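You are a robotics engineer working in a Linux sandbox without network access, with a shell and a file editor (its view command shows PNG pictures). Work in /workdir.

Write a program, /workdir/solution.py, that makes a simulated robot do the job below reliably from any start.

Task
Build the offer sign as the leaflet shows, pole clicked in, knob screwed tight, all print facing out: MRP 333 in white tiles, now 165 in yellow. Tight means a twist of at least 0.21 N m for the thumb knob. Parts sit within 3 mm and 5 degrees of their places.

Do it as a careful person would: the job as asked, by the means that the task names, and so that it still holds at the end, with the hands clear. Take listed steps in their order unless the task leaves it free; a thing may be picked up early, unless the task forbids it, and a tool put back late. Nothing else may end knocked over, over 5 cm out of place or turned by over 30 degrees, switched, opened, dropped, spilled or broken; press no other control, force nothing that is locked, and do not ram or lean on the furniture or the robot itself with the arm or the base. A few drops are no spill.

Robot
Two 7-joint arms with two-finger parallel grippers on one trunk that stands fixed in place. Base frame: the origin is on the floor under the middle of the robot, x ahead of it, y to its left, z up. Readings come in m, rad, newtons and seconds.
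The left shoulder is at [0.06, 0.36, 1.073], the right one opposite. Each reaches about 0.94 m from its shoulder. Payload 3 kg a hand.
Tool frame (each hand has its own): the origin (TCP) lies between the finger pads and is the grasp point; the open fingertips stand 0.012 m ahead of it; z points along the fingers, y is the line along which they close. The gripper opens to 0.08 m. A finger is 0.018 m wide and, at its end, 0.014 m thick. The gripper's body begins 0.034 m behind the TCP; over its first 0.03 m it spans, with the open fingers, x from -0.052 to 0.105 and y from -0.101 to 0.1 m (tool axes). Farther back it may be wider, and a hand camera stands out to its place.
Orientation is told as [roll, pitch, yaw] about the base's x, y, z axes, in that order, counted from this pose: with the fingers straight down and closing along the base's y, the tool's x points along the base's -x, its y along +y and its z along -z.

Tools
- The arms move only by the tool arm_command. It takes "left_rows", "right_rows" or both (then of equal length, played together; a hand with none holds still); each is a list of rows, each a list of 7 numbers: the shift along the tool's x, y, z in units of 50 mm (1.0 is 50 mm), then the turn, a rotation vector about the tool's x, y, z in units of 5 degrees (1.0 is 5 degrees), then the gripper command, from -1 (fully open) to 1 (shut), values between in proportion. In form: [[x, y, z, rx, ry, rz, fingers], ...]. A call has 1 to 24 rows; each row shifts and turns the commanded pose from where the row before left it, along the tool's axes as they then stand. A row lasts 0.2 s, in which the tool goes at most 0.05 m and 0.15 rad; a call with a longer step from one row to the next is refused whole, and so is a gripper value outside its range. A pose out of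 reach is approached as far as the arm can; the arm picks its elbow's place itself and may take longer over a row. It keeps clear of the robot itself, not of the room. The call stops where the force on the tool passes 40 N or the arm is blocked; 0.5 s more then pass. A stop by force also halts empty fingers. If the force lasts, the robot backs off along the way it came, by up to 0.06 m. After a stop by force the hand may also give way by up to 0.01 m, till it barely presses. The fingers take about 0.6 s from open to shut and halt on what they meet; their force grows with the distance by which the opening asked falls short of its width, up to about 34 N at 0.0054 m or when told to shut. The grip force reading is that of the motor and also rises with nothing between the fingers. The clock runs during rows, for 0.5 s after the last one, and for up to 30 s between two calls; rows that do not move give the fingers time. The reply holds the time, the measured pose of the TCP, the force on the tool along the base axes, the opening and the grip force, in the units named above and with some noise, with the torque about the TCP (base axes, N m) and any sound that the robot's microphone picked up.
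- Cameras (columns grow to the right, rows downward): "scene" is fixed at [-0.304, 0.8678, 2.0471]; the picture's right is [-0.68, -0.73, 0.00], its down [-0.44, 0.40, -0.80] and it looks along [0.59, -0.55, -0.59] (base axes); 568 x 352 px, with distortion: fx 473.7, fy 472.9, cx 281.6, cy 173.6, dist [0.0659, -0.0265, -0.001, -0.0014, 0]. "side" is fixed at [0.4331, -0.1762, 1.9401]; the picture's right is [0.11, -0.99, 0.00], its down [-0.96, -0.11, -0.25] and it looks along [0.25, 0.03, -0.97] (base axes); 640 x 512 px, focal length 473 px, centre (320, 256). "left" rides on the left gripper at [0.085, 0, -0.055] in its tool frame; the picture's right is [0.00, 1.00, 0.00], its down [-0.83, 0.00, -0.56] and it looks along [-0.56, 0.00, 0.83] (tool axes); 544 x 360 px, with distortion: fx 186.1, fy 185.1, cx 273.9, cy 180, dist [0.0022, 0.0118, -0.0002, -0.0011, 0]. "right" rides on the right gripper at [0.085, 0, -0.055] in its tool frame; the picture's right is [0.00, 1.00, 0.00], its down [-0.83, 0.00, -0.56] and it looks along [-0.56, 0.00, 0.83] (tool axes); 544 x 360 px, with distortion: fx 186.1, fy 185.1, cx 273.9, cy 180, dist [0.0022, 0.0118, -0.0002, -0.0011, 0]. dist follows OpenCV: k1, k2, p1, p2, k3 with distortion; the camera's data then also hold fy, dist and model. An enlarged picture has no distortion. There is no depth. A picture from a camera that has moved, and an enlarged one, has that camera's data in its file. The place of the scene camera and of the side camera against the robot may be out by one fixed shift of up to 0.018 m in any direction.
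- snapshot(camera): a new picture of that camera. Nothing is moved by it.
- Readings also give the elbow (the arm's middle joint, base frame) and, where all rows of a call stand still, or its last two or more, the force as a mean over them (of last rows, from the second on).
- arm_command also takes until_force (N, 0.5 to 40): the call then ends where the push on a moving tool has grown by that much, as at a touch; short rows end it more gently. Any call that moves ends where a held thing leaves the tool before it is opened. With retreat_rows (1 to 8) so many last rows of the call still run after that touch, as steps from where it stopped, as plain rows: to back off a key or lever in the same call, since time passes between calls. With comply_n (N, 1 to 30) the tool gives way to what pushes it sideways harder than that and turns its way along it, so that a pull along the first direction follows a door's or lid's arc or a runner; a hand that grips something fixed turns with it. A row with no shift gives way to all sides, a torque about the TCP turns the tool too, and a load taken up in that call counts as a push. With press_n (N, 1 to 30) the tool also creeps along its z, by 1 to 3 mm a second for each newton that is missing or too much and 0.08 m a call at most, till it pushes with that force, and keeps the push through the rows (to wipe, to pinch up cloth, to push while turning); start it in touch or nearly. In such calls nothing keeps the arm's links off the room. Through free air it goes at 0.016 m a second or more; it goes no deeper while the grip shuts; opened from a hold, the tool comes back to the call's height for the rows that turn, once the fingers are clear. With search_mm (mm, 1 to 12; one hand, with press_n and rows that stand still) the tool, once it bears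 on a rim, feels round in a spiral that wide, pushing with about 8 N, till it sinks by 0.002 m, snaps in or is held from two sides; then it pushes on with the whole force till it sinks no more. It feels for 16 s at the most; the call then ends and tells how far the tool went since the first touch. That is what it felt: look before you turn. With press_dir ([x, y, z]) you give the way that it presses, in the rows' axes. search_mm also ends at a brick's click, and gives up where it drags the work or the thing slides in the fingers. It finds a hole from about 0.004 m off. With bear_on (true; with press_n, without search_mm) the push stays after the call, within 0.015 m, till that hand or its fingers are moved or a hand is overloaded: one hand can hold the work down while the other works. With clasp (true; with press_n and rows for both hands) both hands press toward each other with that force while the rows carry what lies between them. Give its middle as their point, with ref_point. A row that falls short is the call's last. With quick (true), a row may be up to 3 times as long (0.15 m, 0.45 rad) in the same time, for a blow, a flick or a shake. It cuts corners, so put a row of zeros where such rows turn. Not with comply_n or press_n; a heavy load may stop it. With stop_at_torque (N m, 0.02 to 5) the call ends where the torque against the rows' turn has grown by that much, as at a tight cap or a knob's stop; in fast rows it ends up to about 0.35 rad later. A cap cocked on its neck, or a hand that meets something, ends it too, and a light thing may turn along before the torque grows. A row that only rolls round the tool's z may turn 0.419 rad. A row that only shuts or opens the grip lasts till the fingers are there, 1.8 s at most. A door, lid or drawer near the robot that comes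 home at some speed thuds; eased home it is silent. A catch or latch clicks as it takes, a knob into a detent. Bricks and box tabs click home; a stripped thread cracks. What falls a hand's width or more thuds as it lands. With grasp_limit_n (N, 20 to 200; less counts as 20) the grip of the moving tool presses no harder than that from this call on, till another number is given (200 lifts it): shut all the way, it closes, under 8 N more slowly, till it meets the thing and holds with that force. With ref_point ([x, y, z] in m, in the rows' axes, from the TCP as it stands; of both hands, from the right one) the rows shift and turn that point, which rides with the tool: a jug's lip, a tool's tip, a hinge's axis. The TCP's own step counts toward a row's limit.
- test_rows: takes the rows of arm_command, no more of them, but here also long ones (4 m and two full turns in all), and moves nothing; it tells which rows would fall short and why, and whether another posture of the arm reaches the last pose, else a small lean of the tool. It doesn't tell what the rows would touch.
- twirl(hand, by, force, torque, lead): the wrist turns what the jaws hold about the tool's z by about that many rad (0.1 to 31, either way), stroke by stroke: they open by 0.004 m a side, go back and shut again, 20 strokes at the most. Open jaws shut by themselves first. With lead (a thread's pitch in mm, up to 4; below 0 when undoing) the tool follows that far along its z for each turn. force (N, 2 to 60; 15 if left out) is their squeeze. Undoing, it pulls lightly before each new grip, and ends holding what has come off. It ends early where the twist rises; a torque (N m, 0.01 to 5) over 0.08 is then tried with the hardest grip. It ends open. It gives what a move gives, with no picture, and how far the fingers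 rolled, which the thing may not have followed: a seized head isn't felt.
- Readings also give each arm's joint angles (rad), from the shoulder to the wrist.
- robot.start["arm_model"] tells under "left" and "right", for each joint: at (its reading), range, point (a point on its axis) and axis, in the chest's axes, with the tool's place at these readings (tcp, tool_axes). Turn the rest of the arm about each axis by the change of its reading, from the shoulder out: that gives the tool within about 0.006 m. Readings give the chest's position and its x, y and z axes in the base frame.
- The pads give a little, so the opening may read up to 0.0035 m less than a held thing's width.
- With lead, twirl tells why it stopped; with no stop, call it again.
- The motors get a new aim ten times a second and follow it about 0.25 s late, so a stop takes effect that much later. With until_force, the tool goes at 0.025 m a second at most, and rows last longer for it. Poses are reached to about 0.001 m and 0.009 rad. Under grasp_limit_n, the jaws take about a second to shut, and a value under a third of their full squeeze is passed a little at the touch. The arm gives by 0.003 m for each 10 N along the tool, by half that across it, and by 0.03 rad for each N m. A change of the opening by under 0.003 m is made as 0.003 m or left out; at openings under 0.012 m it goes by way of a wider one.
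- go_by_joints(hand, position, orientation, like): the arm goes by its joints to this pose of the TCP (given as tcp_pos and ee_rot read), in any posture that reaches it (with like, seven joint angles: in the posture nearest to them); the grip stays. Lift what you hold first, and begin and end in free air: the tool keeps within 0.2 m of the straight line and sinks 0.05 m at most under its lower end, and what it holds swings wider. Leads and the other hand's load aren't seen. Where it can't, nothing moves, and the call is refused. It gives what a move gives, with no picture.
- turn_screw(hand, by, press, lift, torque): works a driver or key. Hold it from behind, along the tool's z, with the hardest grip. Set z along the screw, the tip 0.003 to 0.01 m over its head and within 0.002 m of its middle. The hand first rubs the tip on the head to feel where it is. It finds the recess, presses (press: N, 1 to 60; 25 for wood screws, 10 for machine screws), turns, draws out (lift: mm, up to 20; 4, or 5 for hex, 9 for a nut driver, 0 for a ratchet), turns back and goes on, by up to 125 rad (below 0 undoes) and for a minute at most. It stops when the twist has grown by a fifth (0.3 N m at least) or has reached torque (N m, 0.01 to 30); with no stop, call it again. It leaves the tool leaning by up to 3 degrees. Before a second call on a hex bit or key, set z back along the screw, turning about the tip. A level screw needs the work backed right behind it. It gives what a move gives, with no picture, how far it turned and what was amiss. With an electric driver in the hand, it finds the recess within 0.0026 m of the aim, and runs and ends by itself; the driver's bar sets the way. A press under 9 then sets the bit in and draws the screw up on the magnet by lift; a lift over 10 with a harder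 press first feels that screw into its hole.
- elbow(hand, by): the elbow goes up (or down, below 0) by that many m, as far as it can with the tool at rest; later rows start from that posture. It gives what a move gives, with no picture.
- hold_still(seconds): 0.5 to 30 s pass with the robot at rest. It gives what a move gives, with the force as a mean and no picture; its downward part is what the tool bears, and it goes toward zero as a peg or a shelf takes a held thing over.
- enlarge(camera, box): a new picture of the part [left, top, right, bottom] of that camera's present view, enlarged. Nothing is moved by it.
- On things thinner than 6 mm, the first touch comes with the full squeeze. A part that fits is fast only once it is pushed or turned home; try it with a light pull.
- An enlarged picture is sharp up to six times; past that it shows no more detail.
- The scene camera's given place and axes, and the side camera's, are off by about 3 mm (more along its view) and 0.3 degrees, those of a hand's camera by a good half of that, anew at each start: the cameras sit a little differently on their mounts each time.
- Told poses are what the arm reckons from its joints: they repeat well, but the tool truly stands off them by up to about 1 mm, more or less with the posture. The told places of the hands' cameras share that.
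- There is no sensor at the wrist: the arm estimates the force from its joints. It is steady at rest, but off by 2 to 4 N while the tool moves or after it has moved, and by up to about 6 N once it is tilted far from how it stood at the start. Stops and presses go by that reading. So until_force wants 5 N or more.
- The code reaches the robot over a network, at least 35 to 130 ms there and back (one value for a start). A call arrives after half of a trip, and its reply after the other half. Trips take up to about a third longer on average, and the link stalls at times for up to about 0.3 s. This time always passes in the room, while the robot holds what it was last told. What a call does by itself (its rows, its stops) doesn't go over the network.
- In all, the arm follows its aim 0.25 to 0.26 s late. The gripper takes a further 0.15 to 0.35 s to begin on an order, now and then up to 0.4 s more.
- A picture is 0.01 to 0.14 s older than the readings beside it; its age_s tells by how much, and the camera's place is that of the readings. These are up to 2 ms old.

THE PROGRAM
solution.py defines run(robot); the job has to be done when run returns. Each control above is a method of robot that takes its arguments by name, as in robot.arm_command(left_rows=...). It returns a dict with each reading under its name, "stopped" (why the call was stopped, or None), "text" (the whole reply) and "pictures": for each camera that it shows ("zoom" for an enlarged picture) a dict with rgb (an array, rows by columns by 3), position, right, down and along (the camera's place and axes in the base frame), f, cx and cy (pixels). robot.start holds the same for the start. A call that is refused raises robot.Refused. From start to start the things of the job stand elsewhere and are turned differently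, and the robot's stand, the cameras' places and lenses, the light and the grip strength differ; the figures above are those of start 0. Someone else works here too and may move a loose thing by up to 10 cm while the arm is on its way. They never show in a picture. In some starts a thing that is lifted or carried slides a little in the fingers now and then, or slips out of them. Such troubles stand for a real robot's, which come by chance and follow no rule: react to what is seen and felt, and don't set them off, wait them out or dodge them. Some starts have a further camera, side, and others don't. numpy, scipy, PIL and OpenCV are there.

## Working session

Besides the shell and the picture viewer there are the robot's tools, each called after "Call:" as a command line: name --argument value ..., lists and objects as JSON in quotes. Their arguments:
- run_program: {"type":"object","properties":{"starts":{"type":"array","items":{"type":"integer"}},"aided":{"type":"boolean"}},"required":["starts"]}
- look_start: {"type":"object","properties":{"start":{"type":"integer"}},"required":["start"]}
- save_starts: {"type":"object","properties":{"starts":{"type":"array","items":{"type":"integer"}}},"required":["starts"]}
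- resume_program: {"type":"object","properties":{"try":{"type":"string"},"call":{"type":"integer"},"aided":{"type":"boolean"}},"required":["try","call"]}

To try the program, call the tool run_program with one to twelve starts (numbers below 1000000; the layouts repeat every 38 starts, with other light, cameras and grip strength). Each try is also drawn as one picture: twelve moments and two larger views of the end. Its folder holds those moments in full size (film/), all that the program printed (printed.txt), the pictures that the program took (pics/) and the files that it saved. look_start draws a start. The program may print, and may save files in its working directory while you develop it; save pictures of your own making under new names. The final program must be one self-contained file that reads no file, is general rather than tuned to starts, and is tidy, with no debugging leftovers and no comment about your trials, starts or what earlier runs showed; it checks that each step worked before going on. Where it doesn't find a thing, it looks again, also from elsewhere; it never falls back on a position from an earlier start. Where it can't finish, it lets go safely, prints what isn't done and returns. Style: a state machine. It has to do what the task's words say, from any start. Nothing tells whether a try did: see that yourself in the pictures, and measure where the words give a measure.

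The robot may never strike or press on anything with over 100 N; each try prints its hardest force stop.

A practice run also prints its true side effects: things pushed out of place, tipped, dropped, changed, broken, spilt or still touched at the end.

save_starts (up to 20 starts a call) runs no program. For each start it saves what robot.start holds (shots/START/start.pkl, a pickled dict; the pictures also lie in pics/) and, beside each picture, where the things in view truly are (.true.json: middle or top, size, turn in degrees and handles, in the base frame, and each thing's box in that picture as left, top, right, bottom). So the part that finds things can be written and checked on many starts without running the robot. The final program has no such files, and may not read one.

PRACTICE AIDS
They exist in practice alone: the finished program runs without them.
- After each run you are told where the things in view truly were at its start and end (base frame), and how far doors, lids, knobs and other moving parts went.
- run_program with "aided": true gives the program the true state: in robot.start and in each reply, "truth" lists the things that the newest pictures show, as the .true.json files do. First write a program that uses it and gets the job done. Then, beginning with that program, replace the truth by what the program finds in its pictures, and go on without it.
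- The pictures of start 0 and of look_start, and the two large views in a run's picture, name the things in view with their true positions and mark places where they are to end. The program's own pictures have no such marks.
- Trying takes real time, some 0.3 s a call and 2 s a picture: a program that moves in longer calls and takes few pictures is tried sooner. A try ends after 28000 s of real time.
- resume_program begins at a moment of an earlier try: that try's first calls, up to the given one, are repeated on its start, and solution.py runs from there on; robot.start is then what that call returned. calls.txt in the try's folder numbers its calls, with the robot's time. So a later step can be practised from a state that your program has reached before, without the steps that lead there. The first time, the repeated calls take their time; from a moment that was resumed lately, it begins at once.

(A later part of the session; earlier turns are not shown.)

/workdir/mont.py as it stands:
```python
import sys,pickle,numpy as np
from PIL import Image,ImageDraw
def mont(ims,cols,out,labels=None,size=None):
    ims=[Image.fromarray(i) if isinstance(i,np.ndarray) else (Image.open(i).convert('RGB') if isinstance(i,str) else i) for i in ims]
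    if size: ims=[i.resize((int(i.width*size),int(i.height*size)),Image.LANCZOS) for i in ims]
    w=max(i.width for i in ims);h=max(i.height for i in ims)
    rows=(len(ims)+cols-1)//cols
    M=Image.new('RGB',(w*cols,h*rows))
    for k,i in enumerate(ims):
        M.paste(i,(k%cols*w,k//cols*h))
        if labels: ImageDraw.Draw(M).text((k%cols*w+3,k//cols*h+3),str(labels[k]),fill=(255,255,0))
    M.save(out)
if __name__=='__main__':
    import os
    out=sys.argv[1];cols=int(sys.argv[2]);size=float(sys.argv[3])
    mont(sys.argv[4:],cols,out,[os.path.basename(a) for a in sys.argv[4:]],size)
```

```bash
cd /workdir && cat src/90_job.py
```

```text
# ---------------------------------------------------------------------------
# The job: a state machine.  Each state does one thing and gives the next one.
# ---------------------------------------------------------------------------

NOW_PRICE, MRP = "165", "333"
SETBACKS_PER_STEP = 8

Step = namedtuple("Step", "name seat digit")


class Job:
    def __init__(self, robot):
        self.arms = [Arm(robot, "left"), Arm(robot, "right")]
        self.world = world = World(self.arms)
        self.eyes = Eyes(world)
        self.steps = [
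            Step("pole clicked into the foot", Seat(world.foot, POLE, at(POLE_IN_FOOT), 36.0, QUARTERS), None),
            Step("frame on the pole", Seat(world.pole, FRAME, at(FRAME_ON_POLE), 57.2, tip=SLEEVE_MOUTH), None),
            Step("knob screwed tight", Seat(world.frame, KNOB, at(KNOB_ON_FRAME), 7.6, TWELFTHS), None),
            *[Step(f"yellow {digit} in the now row", Seat(world.frame, YELLOW_TILE, at(place), SLOT_DEPTH), digit)
              for digit, place in zip(NOW_PRICE, YELLOW_SLOTS)],
            *[Step(f"white {digit} in the MRP row", Seat(world.frame, WHITE_TILE, at(place), SLOT_DEPTH), digit)
              for digit, place in zip(MRP, WHITE_SLOTS)],
            Step("name plate in the frame", Seat(world.frame, PLATE, at(PLATE_SLOT), SLOT_DEPTH), None),
            Step("disc in the frame", Seat(world.frame, DISC, at(DISC_SLOT), SLOT_DEPTH), None)]
        self.step = self.move = self.pull = self.taken_at = self.taken_from = None
        self.foot_placed = self.knob_sought = False
        self.setbacks, self.misfits = Counter(), Counter()

    def run(self):
        state = self.calibrate
        while state:
            try:
                state = state()
            except Setback as setback:
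                print(f"Setback: {setback}.")
                state = self.after_setback(state)
        undone = [step.name for step in self.steps if not self.done(step)]
        print("Not done: " + "; ".join(undone) + "." if undone else "The sign is built.")

    def after_setback(self, state):
        if state == self.finish:
            return None
        if state == self.give_up:
            return self.finish
        self.setbacks[self.step] += 1
        return self.give_up if self.setbacks[self.step] > SETBACKS_PER_STEP + 2 else self.recover

    def done(self, step):
        part = self.world.occupant(step.seat)
        return bool(part and part.fast)

    def candidates(self, step):
        """The parts that may go into a step's seat."""
        taken = [other.seat for other in self.steps if other is not step]
        return [thing for thing in self.world.things
                if thing.shape is step.seat.shape and thing.digit == step.digit and thing.seat not in taken]

    # Getting ready

    def calibrate(self):
        for arm in self.arms:
            for _ in range(4):
                if arm.calibrate():
                    break
                arm.go(nudged(arm.aim, (-0.04, 0.03 * arm.handedness, 0.01)))
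        return self.choose

    def choose(self):
        """Decides what comes next."""
        world = self.world
        if not world.station.known:
            return self.survey
        world.true_up()
        self.step = next((step for step in self.steps if not self.done(step)), None)
        parts = self.candidates(self.step) if self.step else []
        for thing in (world.rack, world.holder, world.foot, world.frame, *parts):
            if not thing.root.sure:
                return partial(self.search, thing.root)
        if any(world.load_of(arm) for arm in self.arms):
            return self.carry
        if self.step is None:
            return self.inspect
        if world.occupant(self.step.seat):
            return self.secure
        if not all(self.candidates(step) for step in self.steps):
            return self.read_tiles
        if not self.foot_placed:
            return self.plan_pull
        self.move = next_move(world, parts, self.step.seat)
        if not self.move:
            parts[0].root.sure = False
            raise Setback(f"no hand can bring the {parts[0].name} to its place")
        return self.approach

    def survey(self):
        self.eyes.survey()
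        return self.choose

    def search(self, thing):
        world = self.world
        seats = (self.move.seat, self.taken_from) if self.move and thing is self.move.part else ()
        if any(self.eyes.look_in(thing, seat) for seat in seats
               if seat and seat.base is not world.station and not world.occupant(seat)):
            return self.choose
        if not self.eyes.hunt(thing):
            print(f"The {thing.name} is nowhere to be seen.")
            return self.give_up
        return self.choose

    def read_tiles(self):
        for slant in (42, 54, 32):
            self.eyes.read_tiles(slant)
            if all(tile.digit for tile in self.world.tiles):
                break
        if not all(self.candidates(step) for step in self.steps):
            self.world.rack.sure = False
            raise Setback("a digit is missing from the rack")
        return self.choose

    def plan_pull(self):
        """Draws the foot nearer, if the hands could not build the sign where it stands."""
        world, foot = self.world, self.world.foot
        if not self.knob_sought:
            self.knob_sought = True
            self.eyes.hunt(world.knob, 10)
        trials = []
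        for pull in foot_pulls(world)[:16]:
            move = direct_move(world, foot, foot.pose, world.bare_place(FOOT, nudged(foot.pose, pull)))
            if move or not pull.any():
                trials.append((self.rehearse(pull), pull, move))
                if trials[-1][0] == 0:
                    break
        if not trials:
            raise Setback("the foot cannot be brought within reach")
        _, self.pull, self.move = min(trials, key=lambda trial: trial[0])
        self.foot_placed = not self.pull.any()
        return self.choose if self.foot_placed else self.approach

    def rehearse(self, pull):
        """How many steps could not be planned once the foot is pulled so far."""
        world, failures = self.world, 0
        with world.supposing():
            world.foot.pose = nudged(world.foot.pose, pull)
            for step in self.steps:
                while not world.occupant(step.seat):
                    parts = self.candidates(step)
                    move = next_move(world, parts, step.seat) if parts[0].known else None
                    if move:
                        world.set_in(move.part, move.seat, move.offset)
                    else:
                        failures += parts[0].known
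                        world.set_in(parts[0], step.seat, step.seat.offsets[0])
        return failures

    # Moving a part

    def approach(self):
        """Comes over the part and measures it from ever nearer."""
        _, arm, part, each, _, _ = self.move
        self.eyes.travel(arm, arm.within_reach(raised(part.pose @ each.pose, 0.06), 0.01))
        arm.set_opening(each.opening)
        self.eyes.observe(arm, part)
        if part.digit and read_digit(part.shape, part.pose, arm.look_at(part.corners)) not in (part.digit, None):
            part.root.sure = False
            raise Setback(f"the {part.name} bears another digit")
        arm.go(arm.within_reach(raised(part.pose @ each.pose, 0.018), 0.003), stride=0.015)
        self.eyes.observe(arm, part, 0.5)
        return self.grasp

    def grasp(self):
        """Lowers the fingers round the part and takes it.  In a narrow gap they try a little to each side."""
        _, arm, part, each, _, _ = self.move
        target = part.pose @ each.pose
        for aside in (0, 0.7, -0.7, 0) if each.opening - each.width < 6 * MM else (0,):
            start = target @ at((0, aside, 0))
            arm.settle(raised(start, 0.012))
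            if not arm.creep((start - arm.pose)[2, 3] * EZ, 8):
                break
            if distance(arm.pose, start) < 3 * MM:
                arm.creep(MM * EZ)
                break
            arm.creep(6 * MM * EZ)
        else:
            part.root.sure = False
            raise Setback(f"the fingers met something over the {part.name}")
        arm.set_opening(0.0)
        if not self.holds(arm, each):
            part.root.sure = False
            raise Setback(f"the fingers did not close on the {part.name}")
        if part is self.world.foot:
            return self.drag
        self.taken_at, self.taken_from, part.handled = arm.pose, part.seat, True
        lift, miss = part.lift, (invert(arm.pose) @ target)[:3, 3]
        part.attach(arm, shift(miss[0], 0, miss[2]) @ invert(each.pose))
        arm.heard = []
        if arm.creep(lift * EZ, 30, stride=0.006):
            raise Setback(f"the {part.name} did not come free")
        return self.carry

    @staticmethod
    def holds(arm, each):
        return abs(arm.gap - each.width) < min(2.5 * MM, each.width / 2)

    def drag(self):
        arm, foot = self.move.arm, self.world.foot
        start = arm.pose
        arm.creep(self.pull + 5 * MM * unit(self.pull), 30, stride=0.006)
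        foot.pose = nudged(foot.pose, (arm.pose - start)[:3, 3] * (1, 1, 0))
        arm.set_opening(self.move.grip.opening)
        arm.creep(0.05 * EZ, stride=0.02)
        self.eyes.observe(arm, foot, 1.5)
        self.foot_placed = distance(foot.pose, self.move.seat.goal(self.move.offset)) < 4 * MM
        return self.choose

    def tool_goal(self, height):
        """The pose of the tool that holds the part so far above the end of its seat."""
        move = self.move
        return raised(move.seat.goal(move.offset), height) @ invert(move.part.offset)

    def carry(self):
        _, arm, part, each, seat, _ = self.move
        self.eyes.travel(arm, arm.within_reach(self.tool_goal(seat.entry + 0.015), 0.003))
        if not self.holds(arm, each):
            raise Setback(f"the {part.name} has left the fingers")
        return self.align

    def align(self):
        """Measures the seat and the part in the hand, and brings the one right over the other."""
        _, arm, part, each, seat, _ = self.move
        base, views = seat.base, [arm.look_at(part.corners, 0.01)]
        if base is not self.world.station:
            self.eyes.require(base, [*views, arm.look_at(base.edges_near(seat.mouth, 0.11))], self.eyes.sway(base, 0.6))
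            if not each.short or self.setbacks[self.step]:
                views += filter(None, [self.eyes.side_view(arm, seat)])
        self.eyes.observe_load(arm, views)
        goal = self.tool_goal(seat.entry + 0.004)
        arm.go(goal, stride=0.008)
        arm.settle(goal, carry(part.offset, seat.tip))
        return self.insert

    def height(self):
        """How far the held part is above the end of its seat."""
        move = self.move
        return carry(move.part.pose, move.seat.tip)[2] - carry(move.seat.goal(move.offset), move.seat.tip)[2]

    def insert(self):
        """Lowers the part into its seat.  The frame feels its way on if it lands on the rim."""
        _, arm, part, each, seat, _ = self.move
        end = KNOB_LOOSE * MM if seat.base is self.world.frame and part.shape is KNOB else each.short
        beyond = 0.0 if each.short else 4 * MM
        arm.creep((end - beyond - self.height()) * EZ, 7 if part.shape in (KNOB, *TILES) else 12, stride=0.0025)
        if self.height() > end + 3 * MM and part.shape is FRAME:
            arm.press(9, search_mm=4)
            arm.ease()
        if self.height() > end + 3 * MM:
            raise Setback(f"the {part.name} did not go in")
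        return self.click if seat.base is self.world.foot else self.release

    def click(self):
        """Presses the pole until its catch is heard."""
        arm = self.move.arm
        for extra in (4, 7, 9, 9):
            if not arm.heard:
                arm.press(30)
            if not arm.heard:
                arm.creep(-0.008 * EZ, extra, stride=0.001)
            arm.ease()
        if not arm.heard:
            raise Setback("the pole did not click")
        return self.release

    def release(self):
        _, arm, part, each, seat, offset = self.move
        arm.set_opening(each.width + RELEASE)
        self.world.set_in(part, seat, offset)
        arm.rise()
        return self.secure if seat is self.step.seat else self.choose

    # Making a part fast

    def secure(self):
        """Chooses how to make the part in the seat fast.  One that keeps sitting badly is put in anew."""
        seat = self.step.seat
        part = self.world.occupant(seat)
        if part.shape is KNOB:
            return self.tighten
        if self.misfits[seat] >= 2:
            self.misfits[seat] = 0
            self.move = next_move(self.world, [part], seat)
            if self.move:
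                return self.approach
        return self.press_home if part.shape in TILES or part.shape in CARDS and self.misfits[seat] else self.verify

    def tighten(self):
        """Runs the knob down with a light grip, then tightens it with a firm one."""
        world, seat = self.world, self.step.seat
        knob = world.occupant(seat)
        arm, stand = twirl_stand(self.arms, seat.goal(knob.offset))
        self.eyes.travel(arm, arm.within_reach(raised(stand, 0.03), 0.006))
        arm.set_opening(0.046)
        view = arm.look_at(knob.corners, 0.02)
        self.eyes.require(world.frame, [view, arm.look_at(world.frame.corners)], self.eyes.sway(world.frame, 0.6))
        knob.offset = raised(seat.offsets[0], KNOB_LOOSE * MM / 2)
        self.eyes.require(knob, [view], freedoms(move=(1, 1, 4)))
        stand = nudged(stand, carry(knob.pose, (0, 0, KNOB_GRASP * MM)) - stand[:3, 3])
        arm.settle(raised(stand, 0.012))
        if arm.creep(stand[:3, 3] - arm.pose[:3, 3], 8):
            raise Setback("the fingers met something over the knob")
        for _ in range(3):
            if arm.twirl(20, 15, 0.3):
                break
        stops_felt = 0
        for _ in range(6):
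            stops_felt += arm.twirl(0.8, 60, 0.4)
            if stops_felt == 2:
                break
        arm.set_opening(0.046)
        arm.rise()
        if stops_felt < 2:
            raise Setback("the knob did not come tight")
        return self.verify

    def press_home(self):
        """Pushes a card to the end of its slot with the shut fingertips."""
        arm, stand = pressing_stand(self.world, self.world.occupant(self.step.seat))
        self.eyes.travel(arm, arm.within_reach(raised(stand, 0.028), 0.003))
        arm.set_opening(0.0)
        arm.go(raised(stand, 0.014), stride=0.008)
        arm.creep(-0.018 * EZ, 12, stride=0.003)
        arm.rise()
        arm.set_opening(0.046)
        return self.verify

    def verify(self):
        """Looks whether the part sits home."""
        seat, eyes = self.step.seat, self.eyes
        part = self.world.occupant(seat)
        part.offset = seat.nearest(part.offset)
        view = eyes.view_of(part)
        eyes.measure(seat.base, [view], eyes.sway(seat.base, 0.5))
        eyes.require(part, [view], freedoms(move=(1.5, 1.5, 3), rotation=(1.5, 1.5, 1)))
        aside, above, angle = seat.misfit(part.offset)
        if aside > 3.5 * MM or above > 2.5 * MM or angle > 4.5 * DEG:
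            self.misfits[seat] += 1
            raise Setback(f"the {part.name} does not sit home")
        part.fast = True
        return self.choose

    def inspect(self):
        """Looks from the front whether all is still in the sign."""
        world, eyes = self.world, self.eyes
        sign = world.family(world.frame.root)
        arm = eyes.stand_over(np.vstack([thing.corners for thing in sign[2:]]), 0.24, 50, hidden=sign)
        eyes.observe(arm, world.frame)
        for step in self.steps[3:]:
            card = world.occupant(step.seat)
            card.fast = eyes.measure(card, [arm.look_at(card.corners, 0.015)], eyes.sway(card))
            if not card.fast:
                raise Setback(f"the {card.name} does not show in the sign")
        return self.finish

    # Setbacks and the end

    def recover(self):
        """Takes stock of the hands and draws them up, clear of the work."""
        world = self.world
        for arm in self.arms:
            arm.read(arm.call("hold_still", seconds=0.5))
            arm.aim, part = arm.pose, world.load_of(arm)
            if part and not self.holds(arm, self.move.grip):
                part.lose()
            if not world.load_of(arm) and arm.opening == 0 and arm.gap > 1.5 * MM:
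                arm.set_opening(min(arm.gap + RELEASE, FULL_OPENING))
            for _ in range(6):
                if world.room(arm, arm.pose, arm.gap) > 8 * MM or arm.creep(0.012 * EZ, 20, stride=0.006):
                    break
        return self.give_up if self.setbacks[self.step] > SETBACKS_PER_STEP else self.choose

    def give_up(self):
        """Sets down what a hand still holds."""
        for arm in self.arms:
            part = self.world.load_of(arm)
            if part:
                self.eyes.travel(arm, raised(self.taken_at, 0.05))
                arm.creep(-0.06 * EZ, 7)
                arm.set_opening(min(arm.gap + RELEASE, FULL_OPENING))
                part.lose()
                arm.creep(0.04 * EZ, 20, stride=0.01)
        return self.finish

    def finish(self):
        for arm in self.arms:
            self.eyes.park(arm)


def run(robot):
    Job(robot).run()
```

```bash
cd /workdir && cat dev/trace.py dev/state.py dev/plan38.py; ls runs | tail -20; ls runs/031_start33 | head -50
```

```text
import time as _time, pickle as _pickle
from PIL import Image
np.set_printoptions(precision=1,suppress=True,linewidth=200)
_log=open('log.txt','w'); _S={'calls':0,'truth':[],'time':0,'n':0,'t0':_time.time()}
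def log(*a): print(*a,file=_log,flush=True)
def ps(T): return '[%.1f %.1f %.1f] h%.1f t%.1f'%(*T[:3,3]/MM,heading_of(T)/DEG,tilt_of(T)/DEG)
def snap(name,views,items,gain=1.5):
    ims=[]
    for view in views:
        im=np.clip(view.rgb*float(gain),0,255).astype(np.uint8).copy()
        for shape,pose in items:
            p,t=shape.outline(pose,view.eye); s=view.sees(p,items)
            for u in view.project(p[s])[0]: cv2.circle(im,(int(round(u[0]*16)),int(round(u[1]*16))),10,(255,60,255),-1,cv2.LINE_AA,4)
        ims.append(cv2.resize(im,(544,358)) if im.shape[:2]!=(358,544) else im)
    _S['n']+=1; f=f'o{_S["n"]:03d}_{name.replace(" ","_")}.jpg'; Image.fromarray(np.hstack(ims)).save(f,quality=85); return f[:4]
_call=Arm.call
def call(self,control,**k):
    _S['calls']+=1; r=_call(self,control,**k); _S['time']=r.get('time',_S['time'])
    if r.get('truth'): _S['truth']=r['truth']
    extra=[l for l in r.get('text','').split('\n') if l.startswith(('heard','stopped','fingers rolled'))]
    _S['text']=[l for l in r.get('text','').split('\n') if not l.startswith(('left_','right_','time','chest'))]
    if 'left_joint angles' in r: _S['q']={h:r[h+'_joint angles'] for h in('left','right')}
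    extra=[l.replace('the force on the tool changed by as much as was asked','touch')[:60] for l in extra]
    if extra: log('      ',self.side,control,'#%d'%_S['calls'],extra,r.get(self.side+'_wrist_force'),r.get(self.side+'_finger_gap'))
    return r
Arm.call=call
def truth_error(thing,pose):
    key={'foot':'sign foot','pole':'sign pole','frame':'sign frame','knob':'thumb knob','disc':'offer disc','tile rack':'tile holder','parts holder':'sign parts holder'}.get(thing.name,thing.name).split()
    m=carry(pose,thing.shape.middle); c=[t for t in _S['truth'] if all(k in t['name'] for k in key) and 'centre' in t]
    if not c: return ''
    t=min(c,key=lambda t:np.linalg.norm(m-t['centre'])); return ' err %s h%.0f tilt%s'%((m-t['centre'])/MM,wrapped(heading_of(pose)-(t.get('yaw',0)+90)*DEG)/DEG,t.get('tilt'))
_fit=fit
def fit(*a,**k):
    _S['fit']=_fit(*a,**k); _S.setdefault('scores',[]).append(_S['fit'].score); return _S['fit']
_measure=Eyes.measure
def measure(self,thing,views,freedom):
    before=thing.pose; ok=_measure(self,thing,views,freedom); m=_S['fit']
    f=snap(thing.name,views,[(thing.shape,m.pose)])
    log('     ',f,'fit',thing.name,'%.2f'%m.score,'moved',(carry(m.pose,thing.shape.middle)-carry(before,thing.shape.middle))/MM,'%.1fdeg'%(angle_between(before,m.pose)/DEG),truth_error(thing,m.pose),'' if ok else 'FAILED'); return ok
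Eyes.measure=measure
_observe_load=Eyes.observe_load
def observe_load(self,arm,views):
    thing=self.world.load_of(arm); before=thing.pose; _S['scores']=[]
    try: _observe_load(self,arm,views)
    finally:
        f=snap('held '+thing.name,views,[thing.body]); sc=_S['scores']
        log('     ',f,'held',thing.name,len(views),'%.2f/%.2f'%(sc[0],max(sc[1:])),'moved',(thing.middle-carry(before,thing.shape.middle))/MM,'%.1fdeg'%(angle_between(before,thing.pose)/DEG),truth_error(thing,thing.pose))
_side=Eyes.side_view
def side_view(self,holder,seat):
    v=_side(self,holder,seat); a=self.world.other(holder)
    if v is None: log('      NO SIDE VIEW %.2f'%_S['fit'].score); return v
    f=snap('side '+seat.base.name,[v],[seat.base.body]); d=seat.mouth-v.eye
    log('     ',f,'side %.2f'%_S['fit'].score,'bias',(v.eye-a.camera()[:3,3])/MM,'span %.0f slant %.0f yaw %.0f'%(np.linalg.norm(d)/MM,math.degrees(math.acos(-unit(d)[2])),math.degrees(math.atan2(d[1],d[0])))); return v
Eyes.side_view=side_view
Eyes.observe_load=observe_load
_press=Arm.press
def press(self,force,**k):
    z=self.pose[:3,3].copy(); _press(self,force,**k); log('      press',force,k,(self.pose[:3,3]-z)/MM,_S['text'])
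Arm.press=press
_go=Arm.go
def go(self,*goals,**k):
    try: _go(self,*goals,**k)
    except Setback:
        g=goals[-1]; log('      go failed',self.side,g[:3,3]/MM,'miss',(self.pose[:3,3]-g[:3,3])/MM,'%.1fdeg'%(angle_between(self.pose,g)/DEG),'spare %.0f twist %.0f swing'%(self.spare_reach(g)/MM,self.twist(g)/DEG),swing_of(g)/DEG,'q',np.round(_S['q'][self.side],2).tolist()); raise
Arm.go=go
_find=Eyes.find
def find_(self,thing,spots,views):
    t0=_time.time(); m=_find(self,thing,spots,views)
    if thing.shape in(KNOB,*CARDS,POLE):
        _S['nf']=_S.get('nf',0)+1; w=self.world
        _pickle.dump({'name':thing.name,'spots':spots,'views':[(v.rgb,v.camera,v.focal,v.centre+.5,v.white,v.blockers[0][1]) for v in views],'others':[(t.name,t.pose) for t in w.things if t.known and t not in w.family(thing)],'truth':_S['truth']},open('find%02d.pkl'%_S['nf'],'wb'))
    if m.pose is None: log('      find',thing.name,'nothing'); return m
    f=snap('find '+thing.name,views[-2:],[(self.world.whole(thing),m.pose)])
    log('     ',f,'find',thing.name,'%.2f'%m.score,ps(m.pose),truth_error(thing,m.pose),'%.0fs'%(_time.time()-t0)); return m
Eyes.find=find_
_look_for=Eyes.look_for
def look_for(self,thing,*a):
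    ok=_look_for(self,thing,*a)
    if ok or _S['fit'].score>.25: log('      look_for',thing.name,ok,'%.2f'%_S['fit'].score,truth_error(thing,_S['fit'].pose))
    return ok
Eyes.look_for=look_for
def _traced(name):
    inner=getattr(Job,name)
    def outer(self,*a):
        note=''
        if name=='approach':
            m=self.move; z=(m.part.pose@m.grip.pose)[:3,2]; note='%s %s %s lean %.0f cost %.2f -> %s'%(m.arm.side,m.part.name,m.part.digit or '',math.degrees(math.acos(min(1,-z[2]))),m.cost,m.seat.base.name)
        if name=='search': note=a[0].name
        if name=='drag': note=self.pull/MM
        if name not in('choose','secure'): log('#%d %.0fs/%.0fs'%(_S['calls'],_S['time'],_time.time()-_S['t0']),name,note)
        if name=='choose':
            _S['saves']=_S.get('saves',{}); _S['saves'][_S['calls']]=1; save(self,'state%04d.pkl'%_S['calls'])
        try: r=inner(self,*a)
        except Setback as e: log('   SETBACK',e,'height %.1f'%(self.height()/MM) if name=='insert' else ''); raise
        if name=='grasp': log('      gap %.1f'%(self.move.arm.gap/MM))
        if name=='insert': log('      height %.1f'%(self.height()/MM),self.move.arm.force)
        if name=='read_tiles': log('      ',[t.digit for t in self.world.tiles])
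        if name=='verify': p=self.world.occupant(self.step.seat); a,b,c=p.seat.misfit(p.offset); log('      misfit %.1f %.1f %.1f'%(a/MM,b/MM,c/DEG))
        return r
    outer.__name__=name; setattr(Job,name,outer)
for _n in 'calibrate choose survey search read_tiles plan_pull approach grasp drag carry align insert click release secure tighten press_home verify inspect recover give_up finish'.split():
    if hasattr(Job,_n): _traced(_n)
def save(job,f):
    w=job.world; seats=w.stores+[s.seat for s in job.steps]
    if any(w.load_of(a) for a in job.arms): return
    _pickle.dump({'things':[dict(vars(t),shape=None,base=w.things.index(t.base) if t.base else None,seat=seats.index(t.seat) if t.seat else None) for t in w.things],
      'arms':[{k:v for k,v in vars(a).items() if k!='robot'} for a in job.arms],'job':{k:getattr(job,k) for k in('foot_placed','knob_sought')}},open(f,'wb'))
def resume(robot,start,f,call):
    robot.start=_pickle.load(open(f'/workdir/shots/{start%38}/start.pkl','rb')); job=Job(robot); d=_pickle.load(open(f,'rb')); w=job.world; seats=w.stores+[s.seat for s in job.steps]
    for t,v in zip(w.things,d['things']): vars(t).update(v,shape=t.shape,base=None if v['base'] is None else w.things[v['base']],seat=None if v['seat'] is None else seats[v['seat']])
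    for a,v in zip(job.arms,d['arms']): vars(a).update(v)
    vars(job).update(d['job']); job.calibrate=job.choose; _S['calls']=call; return job
exec(open('/workdir/dev/core.py').read())
class _R:
    Refused=Exception
    def __init__(s,start): s.start=pickle.load(open(f'/workdir/shots/{start%38}/start.pkl','rb'))
def job_at(run,call):
    start=int(run.split('start')[1]); job=Job(_R(start)); d=pickle.load(open(f'/workdir/runs/{run}/state{call:04d}.pkl','rb')); w=job.world; seats=w.stores+[s.seat for s in job.steps]
    for t,v in zip(w.things,d['things']): vars(t).update(v,shape=t.shape,base=None if v['base'] is None else w.things[v['base']],seat=None if v['seat'] is None else seats[v['seat']])
    for a,v in zip(job.arms,d['arms']): vars(a).update(v)
    vars(job).update(d['job']); return job
def view_of(run,n,arm,gap=80):
    v=loadv(f'/workdir/runs/{run}/pics/{n:03d}_zoom',invert(arm.told_mount)@arm.mount,white=arm.white)
    v.tool=v.camera@invert(arm.mount); v.blockers=[(finger_shape(gap),v.tool)]; return v
exec(open('/workdir/dev/core.py').read()); use('survey11')
def job_of(s):
    P=true_poses(s); j=Job(FakeRobot(s)); w=j.world; w.station.pose=w.rack.pose=P['rack']; w.holder.pose=P['holder']@shift(0,0,.0005)
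    w.foot.pose=P['sign foot']; w.frame.pose=P['sign frame']; k=P['thumb knob'][:3,3]
    w.knob.pose=shift(k[0],k[1],k[2])@shift(0,0,0)@ways_to_rest(KNOB)[1 if s in (14,31) else 0]
    for t,d in zip(w.tiles,'3832357186'): t.digit=d
    return j
def desc(p,start):
    z=(start@p.grip.pose)[:3,2]; return '%s%2.0f/%.1f%s'%(p.arm.side[0].upper(),math.degrees(math.acos(min(1,-z[2]))),p.cost,'e' if p.grip.short>.008 else ' ')
if __name__=='__main__':
  for s in map(int,sys.argv[1:]):
    t0=time.time(); j=job_of(s); w=j.world; arms=j.arms
    j.knob_sought=True; j.plan_pull(); d=j.pull; P=1; w.foot.pose=nudged(w.foot.pose,d)
    out=['%2d d%3.0f,%3.0f%s tw%s'%(s,-d[0]/MM,d[1]/MM,'' if P else '!',twirl_stand(arms,w.foot.pose@at((0,0,12+54.5+118.9)))[0].side[0])]
    for st in j.steps:
        while not w.occupant(st.seat):
            m=next_move(w,j.candidates(st),st.seat)
            if not m: out.append('--NONE--'); j.candidates(st)[0].attach(st.seat.base,st.seat.offsets[0],st.seat); break
            out.append(desc(m,m.part.pose)+('' if m.seat is st.seat else '>'))
            w.set_in(m.part,m.seat,m.offset)
    print(' '.join(out),'%.0fs'%(time.time()-t0),flush=True)
027_start18
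027_start20
027_start30
027_start5
027_start9
028_start0
028_start1
028_start37
029_start0
029_start1
029_start2
029_start37
030_start2
030_start7
031_start0
031_start1
031_start10
031_start14
031_start2
031_start33
calls.txt
film
film.png
find01.pkl
find02.pkl
log.txt
o001_find_tile_rack.jpg
o002_find_parts_holder.jpg
o003_find_foot.jpg
o004_find_frame.jpg
o005_find_tile_rack.jpg
o006_find_tile_rack.jpg
o007_find_parts_holder.jpg
o008_find_parts_holder.jpg
o009_find_foot.jpg
o010_find_foot.jpg
o011_find_frame.jpg
o012_find_frame.jpg
o013_find_knob.jpg
o014_find_knob.jpg
o015_foot.jpg
o016_foot.jpg
o017_foot.jpg
o018_foot.jpg
o019_foot.jpg
o020_foot.jpg
o021_foot.jpg
o022_foot.jpg
o023_foot.jpg
o024_pole.jpg
o025_pole.jpg
o026_foot.jpg
o027_side_foot.jpg
o028_held_pole.jpg
o029_foot.jpg
o030_pole.jpg
o031_frame.jpg
o032_frame.jpg
o033_pole.jpg
o034_held_frame.jpg
o035_pole.jpg
o036_frame.jpg
o037_knob.jpg
o038_knob.jpg
o039_frame.jpg
o040_side_frame.jpg
o041_held_knob.jpg
o042_frame.jpg
o043_knob.jpg
o044_frame.jpg
```

```bash
cd /workdir && cut -c1-170 runs/031_start33/log.txt | head -150
```

```text
#0 0s/0s calibrate 
#4 0s/3s survey 
      o001 find tile rack 0.56 [729.7 385.7 876.0] h0.0 t0.0  err [-0.3  0.7  0.8] h0 tilt0 10s
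      o002 find parts holder 0.33 [770.8 -175.4 876.0] h-0.3 t0.0  13s
      o003 find foot 0.49 [846.5 74.0 875.7] h-2.4 t0.0  err [-2.4  0.8 -0.1] h-0 tilt0 41s
      o004 find frame 0.51 [844.2 -153.1 884.0] h-0.4 t0.0  err [-0.6  0.1  0.5] h-0 tilt0 53s
#10 4s/124s search tile rack
      o005 find tile rack 0.54 [730.8 385.3 876.0] h0.0 t0.0  4s
      o006 find tile rack 0.61 [729.7 385.7 876.0] h0.0 t0.0  2s
      look_for tile rack True 0.63 
#16 42s/154s search parts holder
      o007 find parts holder 0.45 [770.3 -175.2 876.0] h-0.0 t0.0  err [ 0.3 -0.2  0. ] h-0 tilt0 4s
      o008 find parts holder 0.52 [770.1 -175.1 876.0] h-0.1 t0.0  err [ 0.1 -0.1  0. ] h-0 tilt0 2s
      look_for parts holder True 0.54  err [ 0.1 -0.1  0.3] h-0 tilt0
#23 54s/170s search foot
      o009 find foot 0.60 [849.8 74.1 875.7] h-2.5 t0.0  err [ 0.9  0.9 -0.1] h-0 tilt0 6s
      o010 find foot 0.62 [848.1 74.2 875.7] h-2.4 t0.0  err [-0.9  1.  -0.1] h-0 tilt0 2s
      look_for foot True 0.65  err [-0.8  1.  -0.2] h-0 tilt0
#28 61s/185s search frame
      o011 find frame 0.43 [845.5 -152.2 884.0] h0.1 t0.0  err [0.8 0.8 0.5] h0 tilt0 9s
      o012 find frame 0.57 [844.7 -152.8 884.0] h-0.1 t0.0  err [-0.   0.3  0.5] h-0 tilt0 5s
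      look_for frame True 0.63  err [-0.3  0.1  0.6] h-0 tilt0
#33 72s/207s read_tiles 
       ['3', '8', '3', '2', '3', '5', '7', '1', '8', '6']
#37 81s/213s plan_pull 
      o013 find knob 0.55 [695.5 -383.9 876.0] h-6.0 t0.0  err [-0.5  0.1  0. ] h90 tilt0 5s
      o014 find knob 0.75 [695.4 -384.2 876.0] h9.0 t0.0  err [-0.6 -0.2  0. ] h105 tilt0 1s
      look_for knob True 0.80  err [-0.4 -0.1 -0.2] h105 tilt0
#43 93s/252s approach left foot  lean 20 cost 0.31 -> station
      o015 fit foot 0.56 moved [ 0.9 -0.  -0.1] 0.1deg  err [ 0.   1.  -0.3] h-0 tilt0 
      o016 fit foot 0.59 moved [ 0.1  0.7 -0.1] 0.3deg  err [ 0.2  1.7 -0.4] h-0 tilt0 
#49 127s/273s grasp 
      gap 24.8
#54 133s/277s drag [-112.    0.    0.]
      o017 fit foot 0.34 moved [ 7.1 -0.6 -0. ] 0.1deg  err [-8.2  1.3 -0.5] h-0 tilt0 
#58 141s/291s plan_pull 
#58 141s/294s approach left foot  lean 0 cost 0.00 -> station
      o018 fit foot 0.34 moved [3.  0.1 0.1] 0.1deg  err [-5.2  1.4 -0.3] h-0 tilt0 
      o019 fit foot 0.39 moved [-1.  -0.4  0.1] 0.1deg  err [-6.2  0.9 -0.2] h-0 tilt0 
#62 147s/299s grasp 
      gap 24.8
#69 154s/304s drag [-8.  0.  0.]
      o020 fit foot 0.64 moved [ 7.1 -0.2  0.2] 0.3deg  err [-0.   0.6 -0. ] h-0 tilt0 
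#73 158s/310s plan_pull 
#73 158s/313s approach left foot  lean 0 cost 0.00 -> station
      o021 fit foot 0.60 moved [-0.5  0.1 -0.4] 0.0deg  err [-0.5  0.7 -0.5] h-0 tilt0 
      o022 fit foot 0.55 moved [ 0.5  0.3 -0.1] 0.1deg  err [-0.   1.  -0.5] h-0 tilt0 
#77 164s/317s grasp 
       left arm_command #83 ['stopped in row 1 (left hand): the force on the tool passed i'] [-2.1, 0.1, 0.1] 0.0248
      gap 24.8
#83 169s/324s drag [-8.  0.  0.]
      o023 fit foot 0.64 moved [ 3.5 -0.7  0.6] 0.0deg  err [0.3 0.5 0.1] h-0 tilt0 
#87 173s/329s approach right pole  lean 30 cost 0.32 -> foot
      o024 fit pole 0.65 moved [ 1.3  0.4 -0.6] 0.2deg  err [1.2 0.1 0.1] h-0 tilt0 
      o025 fit pole 0.73 moved [ 0.3 -0.2 -0.3] 0.3deg  err [ 1.4 -0.1 -0.2] h-0 tilt0 
#93 184s/337s grasp 
      gap 15.9
#101 193s/345s carry 
#102 197s/351s align 
      o026 fit foot 0.60 moved [-0.3  0.5  0.2] 0.1deg  err [-0.   1.   0.3] h-0 tilt0 
      o027 side 0.57 bias [0.9 0.6 0.2] span 288 slant 68 yaw -65
      o028 held pole 2 0.69/0.69 moved [-0.2  0.1  1.2] 0.4deg  err [ 0.8  0.8 -0.5] h0 tilt0
#110 206s/366s insert 
      height 1.3 [ 0.  -1.   5.9]
#111 210s/372s click 
       right arm_command #112 ['heard: snap'] [6.2, -2.5, 29.7] 0.0159
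      press 30 {} [ 1.9 -0.6 -1.7] ["right joints allow a turn about the tool's z of: [1.571, -4.712]", 'heard: snap', 'stops so far: 1, the hardest at 40 N']
#114 215s/378s release 
#116 218s/382s verify 
      o029 fit foot 0.50 moved [ 0.3 -0.6 -0.2] 0.0deg  err [0.3 0.4 0.1] h-0 tilt0 
      o030 fit pole 0.71 moved [ 1.3 -0.3 -0.5] 0.4deg  err [ 1.6  0.5 -1. ] h-1 tilt0 
      misfit 1.3 -0.5 0.4
#117 218s/382s approach right frame  lean 17 cost 0.51 -> pole
      o031 fit frame 0.62 moved [ 1.9  0.3 -0. ] 0.1deg  err [1.6 0.4 0.6] h-0 tilt0 
      o032 fit frame 0.51 moved [-0.5  0.1  0.2] 0.1deg  err [1.2 0.5 0.9] h-0 tilt0 
#124 234s/394s grasp 
      gap 24.1
#132 243s/402s carry 
#133 248s/408s align 
      o033 fit pole 0.76 moved [ 1.1  0.1 -0. ] 0.0deg  err [ 1.4  0.9 -0.5] h-0 tilt0 
      NO SIDE VIEW 0.00
      o034 held frame 1 0.56/0.56 moved [-1.4 -0.3 -0.4] 0.3deg  err [1.6 0.9 0.5] h-0 tilt0
#147 262s/427s insert 
      height -0.5 [-5.7 -4.2  5.9]
#149 268s/436s release 
#151 272s/440s verify 
      o035 fit pole 0.51 moved [ 0.6  0.5 -0. ] 0.5deg  err [ 2.   1.4 -0.6] h-1 tilt0 
      o036 fit frame 0.42 moved [ 0.1 -0.5 -0.3] 0.8deg  err [1.4 0.4 0.7] h-0 tilt1 
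      misfit 0.5 -0.3 0.8
#152 272s/441s approach right knob  lean 20 cost 0.22 -> frame
      o037 fit knob 0.81 moved [ 0.5  0.  -0.3] 0.0deg  err [ 0.1 -0.  -0.5] h105 tilt0 
      o038 fit knob 0.78 moved [ 0.1 -0.2  0.2] 0.0deg  err [ 0.2 -0.2 -0.3] h105 tilt0 
#159 288s/453s grasp 
      gap 26.6
#167 296s/460s carry 
#168 300s/467s align 
      o039 fit frame 0.59 moved [-0.2 -0.5 -1.5] 1.0deg  err [ 0.5  0.  -0.5] h-1 tilt1 
      o040 side 0.47 bias [ 0.5  0.3 -0.8] span 272 slant 72 yaw -86
      o041 held knob 2 0.51/0.51 moved [0.2 0.4 0.5] 0.9deg  err [ 0.9  1.1 -0.5] h105 tilt0
#175 309s/481s insert 
       right arm_command #176 ['stopped in row 4 (right hand): touch; the commanded pose now'] [0.3, -0.5, 1.2] 0.0266
      height 7.1 [ 0.3 -0.5  1.2]
#176 311s/485s release 
#178 313s/487s tighten 
      o042 fit frame 0.49 moved [-0.4 -0.6  0.3] 0.9deg  err [ 0.1 -0.6 -0.2] h-0 tilt1 
      o043 fit knob 0.59 moved [ 0.5 -0.1  3.3] 0.0deg  err [ 0.4  0.6 -0.2] h106 tilt0 
       left twirl #190 ['fingers rolled: 18.326'] [0.7, -0.5, -0.8] 0.0418
       left twirl #191 ['fingers rolled: 15.708'] [0.5, 0.7, 0.1] 0.0418
       left twirl #192 ['fingers rolled: 3.211', 'stopped: the twist at the wrist rose to the torque asked for'] [0.6, -0.9, -0.7] 0.0418
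       left twirl #193 ['fingers rolled: 0.017', 'stopped: the twist at the wrist rose to the torque asked for'] [-0.1, 0.3, 0.2] 0.0414
       left twirl #194 ['fingers rolled: 0.017', 'stopped: the twist at the wrist rose to the torque asked for'] [0.4, -0.5, -0.5] 0.0414
#196 519s/737s verify 
      o044 fit frame 0.48 moved [-0.5  1.1  0.6] 0.8deg  err [ 0.6  0.5 -0.6] h-0 tilt0 
      o045 fit knob 0.65 moved [ 0.1 -0.2 -0. ] 0.3deg  err [-0.5  0.9 -0.2] h120 tilt0 
      misfit 0.2 -0.0 0.3
#197 519s/737s approach left yellow tile 1 lean 28 cost 0.02 -> frame
      o046 fit yellow tile 0.81 moved [-0.1  0.2 -0.1] 0.5deg  err [-0.1  0.8  0.4] h-0 tilt0 
      o047 fit yellow tile 0.83 moved [ 0.2 -0.2  0.2] 0.1deg  err [0.1 0.5 0.5] h-0 tilt0 
#203 528s/744s grasp 
      gap 39.2
#211 537s/752s carry 
#212 541s/758s align 
      o048 fit frame 0.47 moved [-0.4  0.2 -0.6] 0.4deg  err [ 0.3  0.6 -0.6] h-0 tilt0 
      o049 held yellow tile 1 0.83/0.84 moved [ 0.2 -0.2 -0.2] 1.1deg  err [0.1 0.7 0.1] h0 tilt1
#220 547s/767s insert 
      height 8.6 [ 0.8  0.  -0.4]
#221 548s/769s release 
#223 551s/772s press_home 
#230 560s/781s verify 
      o050 fit frame 0.60 moved [ 0.3 -0.2 -0.1] 0.2deg  err [ 0.6  0.4 -0.7] h-0 tilt0 
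      o051 fit yellow tile 0.89 moved [0.2 0.3 0.5] 1.1deg  err [ 0.4  0.9 -0.3] h-0 tilt1 
      misfit 0.4 0.5 1.1
#231 560s/782s approach left yellow tile 6 lean 0 cost 0.50 -> tile rack
      o052 fit yellow tile 0.88 moved [-0.2  0.4  0.1] 0.2deg  err [-0.1  1.   0.6] h-0 tilt0 
      o053 fit yellow tile 0.85 moved [0.2 0.  0.1] 0.1deg  err [0.1 1.  0.7] h0 tilt0 
#238 570s/791s grasp 
      gap 3.3
#246 578s/798s carry 
#247 581s/802s align 
      o054 fit tile rack 0.49 moved [-0.2  0.4  0. ] 0.1deg  err [-0.2  0.9  0.7] h-0 tilt0 
      o055 side 0.69 bias [-0.2  0.   0.8] span 334 slant 67 yaw 51
      o056 held yellow tile 2 0.60/0.61 moved [ 0.2 -0.5  1. ] 1.1deg  err [-0.4  1.   0.2] h0 tilt0
#257 592s/820s insert 
       left arm_command #258 ['stopped in row 10 (left hand): touch; the commanded pose now'] [0.0, 0.0, -0.2] 0.0033
      height 1.6 [ 0.   0.  -0.2]
#258 595s/825s release 
#260 598s/828s approach left yellow tile 6 lean 28 cost 0.02 -> frame
      o057 fit yellow tile 0.83 moved [ 0.1  0.3 -0.1] 0.5deg  err [-0.1  0.2  0.4] h1 tilt0 
      o058 fit yellow tile 0.82 moved [0.5 0.  0.7] 0.2deg  err [0.5 0.3 1. ] h1 tilt0 
#267 610s/839s grasp 
```

```bash
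cd /workdir && grep -n -i -E "knob|SETBACK" runs/031_start14/log.txt | cut -c1-170 | head -70
```

```text
26:      o013 find knob 0.54 [656.6 -380.8 900.0] h6.0 t180.0  err [0.6 0.2 0. ] h-168 tilt180 5s
27:      o014 find knob 0.70 [657.1 -381.0 900.0] h-3.0 t180.0  err [ 1.1 -0.   0. ] h-177 tilt180 1s
28:      look_for knob True 0.75  err [ 0.9 -0.   0.4] h-177 tilt180
66:#103 184s/340s approach right knob  lean 40 cost 0.75 -> station
67:      o029 fit knob 0.73 moved [-1.1  0.5  0.1] 0.0deg  err [-0.2  0.5  0.5] h-177 tilt180 
68:      o030 fit knob 0.73 moved [0.  0.2 0.1] 0.0deg  err [-0.1  0.7  0.6] h-177 tilt180 
73:      o031 held knob 1 0.75/0.75 moved [-0.  -0.   0.8] 0.1deg  err [-0.1  0.9  1. ] h180 tilt90
78:#131 233s/387s approach right knob  lean 40 cost 0.75 -> frame
79:      o032 fit knob 0.42 moved [-2.2 -1.8  0.3] 0.2deg  err [0.1 0.4 0.1] h180 tilt90 
80:      o033 fit knob 0.39 moved [0.2 0.  0.2] 0.1deg  err [0.3 0.4 0.2] h180 tilt90 FAILED
81:   SETBACK the knob is not where it was 
83:#138 243s/395s search knob
84:      o034 fit knob 0.09 moved [0.7 0.  3.5] 0.3deg  err [157.4 602.7 186.8] h-122 tilt90 FAILED
85:      o035 find knob 0.21 [573.4 -498.7 889.8] h11.7 t90.0  err [ 4.7 -3.1 -0.2] h-128 tilt90 9s
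86:      o036 find knob 0.18 [573.9 -498.7 889.8] h11.2 t90.0  err [ 5.2 -3.  -0.2] h-129 tilt90 3s
87:      o037 find knob 0.27 [578.5 -506.6 889.8] h-36.6 t90.0  err [11.8 -1.4 -0.2] h-177 tilt90 8s
88:      o038 find knob 0.32 [578.9 -506.6 889.8] h-37.4 t90.0  err [12.4 -1.3 -0.2] h-177 tilt90 3s
89:      look_for knob False 0.38  err [11.8 -2.1 -0.3] h-177 tilt90
90:      o039 find knob 0.23 [521.7 -372.1 889.8] h-6.2 t90.0  err [-47.3 127.2  -0.2] h-146 tilt90 8s
91:      o040 find knob 0.11 [481.0 -346.6 889.8] h-130.3 t90.0  err [-68.3 160.5  -0.2] h90 tilt90 2s
92:      o041 find knob 0.23 [516.2 -455.5 889.8] h22.4 t90.0  err [-51.9  37.9  -0.2] h-118 tilt90 7s
93:      o042 find knob 0.19 [548.4 -487.2 876.0] h6.0 t0.0  err [-8.6 10.8 -2. ] h-134 tilt90 2s
94:      o043 find knob 0.15 [738.6 -650.5 889.8] h60.7 t90.0  err [ 175.8 -163.    -0.2] h-79 tilt90 8s
95:      o044 find knob 0.35 [489.8 -422.2 889.8] h-167.7 t90.0  err [-55.5  78.3  -0.2] h52 tilt90 8s
96:      o045 find knob 0.18 [486.3 -440.5 889.8] h-116.2 t90.0  err [-65.4  68.3  -0.2] h104 tilt90 2s
97:      o046 find knob 0.52 [549.0 -489.9 889.8] h139.0 t90.0  err [ 1.1  0.2 -0.2] h-1 tilt90 8s
98:      o047 find knob 0.20 [556.9 -492.0 900.0] h6.0 t180.0  err [-0.1  6.  -2. ] h-134 tilt90 3s
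99:      find knob nothing
100:      o048 find knob 0.28 [756.0 -270.8 901.8] h88.0 t90.0  err [198.6 215.2  11.8] h-52 tilt90 9s
101:      o049 find knob 0.28 [754.6 -269.8 897.8] h81.8 t90.0  err [195.9 216.3   7.8] h-58 tilt90 3s
102:      o050 find knob 0.18 [592.5 -69.6 897.8] h-6.2 t90.0  err [ 23.6 429.6   7.8] h-146 tilt90 9s
103:      o051 find knob 0.28 [583.1 -77.0 901.8] h-82.5 t90.0  err [ 24.5 432.9  11.8] h137 tilt90 3s
104:      look_for knob False 0.29  err [ 25.4 430.8  11.7] h133 tilt90
105:      o052 find knob 0.19 [569.6 -489.6 889.8] h35.4 t90.0  err [ 2.8  1.5 -0.2] h-105 tilt90 9s
106:      o053 find knob 0.19 [557.6 -489.4 889.8] h78.6 t90.0  err [-1.8 -3.2 -0.2] h-61 tilt90 3s
107:      o054 find knob 0.22 [602.5 -297.7 897.8] h88.9 t90.0  err [ 45.3 188.3   7.8] h-51 tilt90 9s
108:      o055 find knob 0.45 [564.4 -307.6 901.8] h180.0 t90.0  err [ 19.4 190.3  11.8] h40 tilt90 2s
109:      look_for knob False 0.36  err [ 19.4 191.1  11.8] h40 tilt90
110:      o056 find knob 0.21 [904.5 -441.5 901.8] h102.7 t90.0  err [350.1  44.8  11.8] h-37 tilt90 6s
111:      o057 find knob 0.30 [705.7 -331.5 901.8] h-92.5 t90.0  err [149.2 178.5  11.8] h128 tilt90 9s
112:      o058 find knob 0.38 [676.5 -331.8 897.8] h-90.6 t90.0  err [119.6 178.2   7.8] h129 tilt90 3s
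113:      look_for knob False 0.39  err [120.  178.    7.7] h130 tilt90
114:      o059 find knob 0.22 [562.6 -69.6 897.8] h179.0 t90.0  err [ 17.6 428.1   7.8] h39 tilt90 9s
115:      o060 find knob 0.27 [580.3 -80.2 901.8] h-83.3 t90.0  err [ 21.9 429.7  11.8] h137 tilt90 3s
116:      look_for knob False 0.31  err [ 22.1 429.6  11.8] h135 tilt90
117:      o061 find knob 0.50 [548.9 -489.4 889.8] h139.7 t90.0  err [ 1.   0.9 -0.2] h-0 tilt90 9s
118:      o062 find knob 0.72 [549.3 -489.8 889.8] h140.1 t90.0  err [ 1.5  0.5 -0.2] h0 tilt90 3s
119:      look_for knob True 0.80  err [1.3 0.4 0.2] h0 tilt90
120:#212 486s/725s approach right knob  lean 40 cost 0.75 -> frame
121:      o063 fit knob 0.44 moved [-1.3 -0.3  0.1] 0.2deg  err [0.1 0.1 0.3] h-0 tilt90 
122:      o064 fit knob 0.44 moved [0.1 0.3 0.1] 0.2deg  err [0.1 0.4 0.4] h0 tilt90 
129:      o067 held knob 2 0.70/0.69 moved [ 2.7 -0.8  1.6] 1.2deg  err [-0.9  0.5  1.2] h45 tilt2
136:      o069 fit knob 0.71 moved [ 0.9 -0.3  2.8] 0.0deg  err [-0.4 -1.   0.2] h-105 tilt0 
144:      o071 fit knob 0.76 moved [0.4 0.1 0.4] 0.3deg  err [-0.8 -0.5  0.7] h-90 tilt0 
```

```bash
cd /workdir && R=runs/031_start14 && python3 mont.py v/m.png 3 1.0 $R/o032* $R/o033* $R/o063* $R/o035* $R/o047* $R/o062*
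```

```text
(no output)
```

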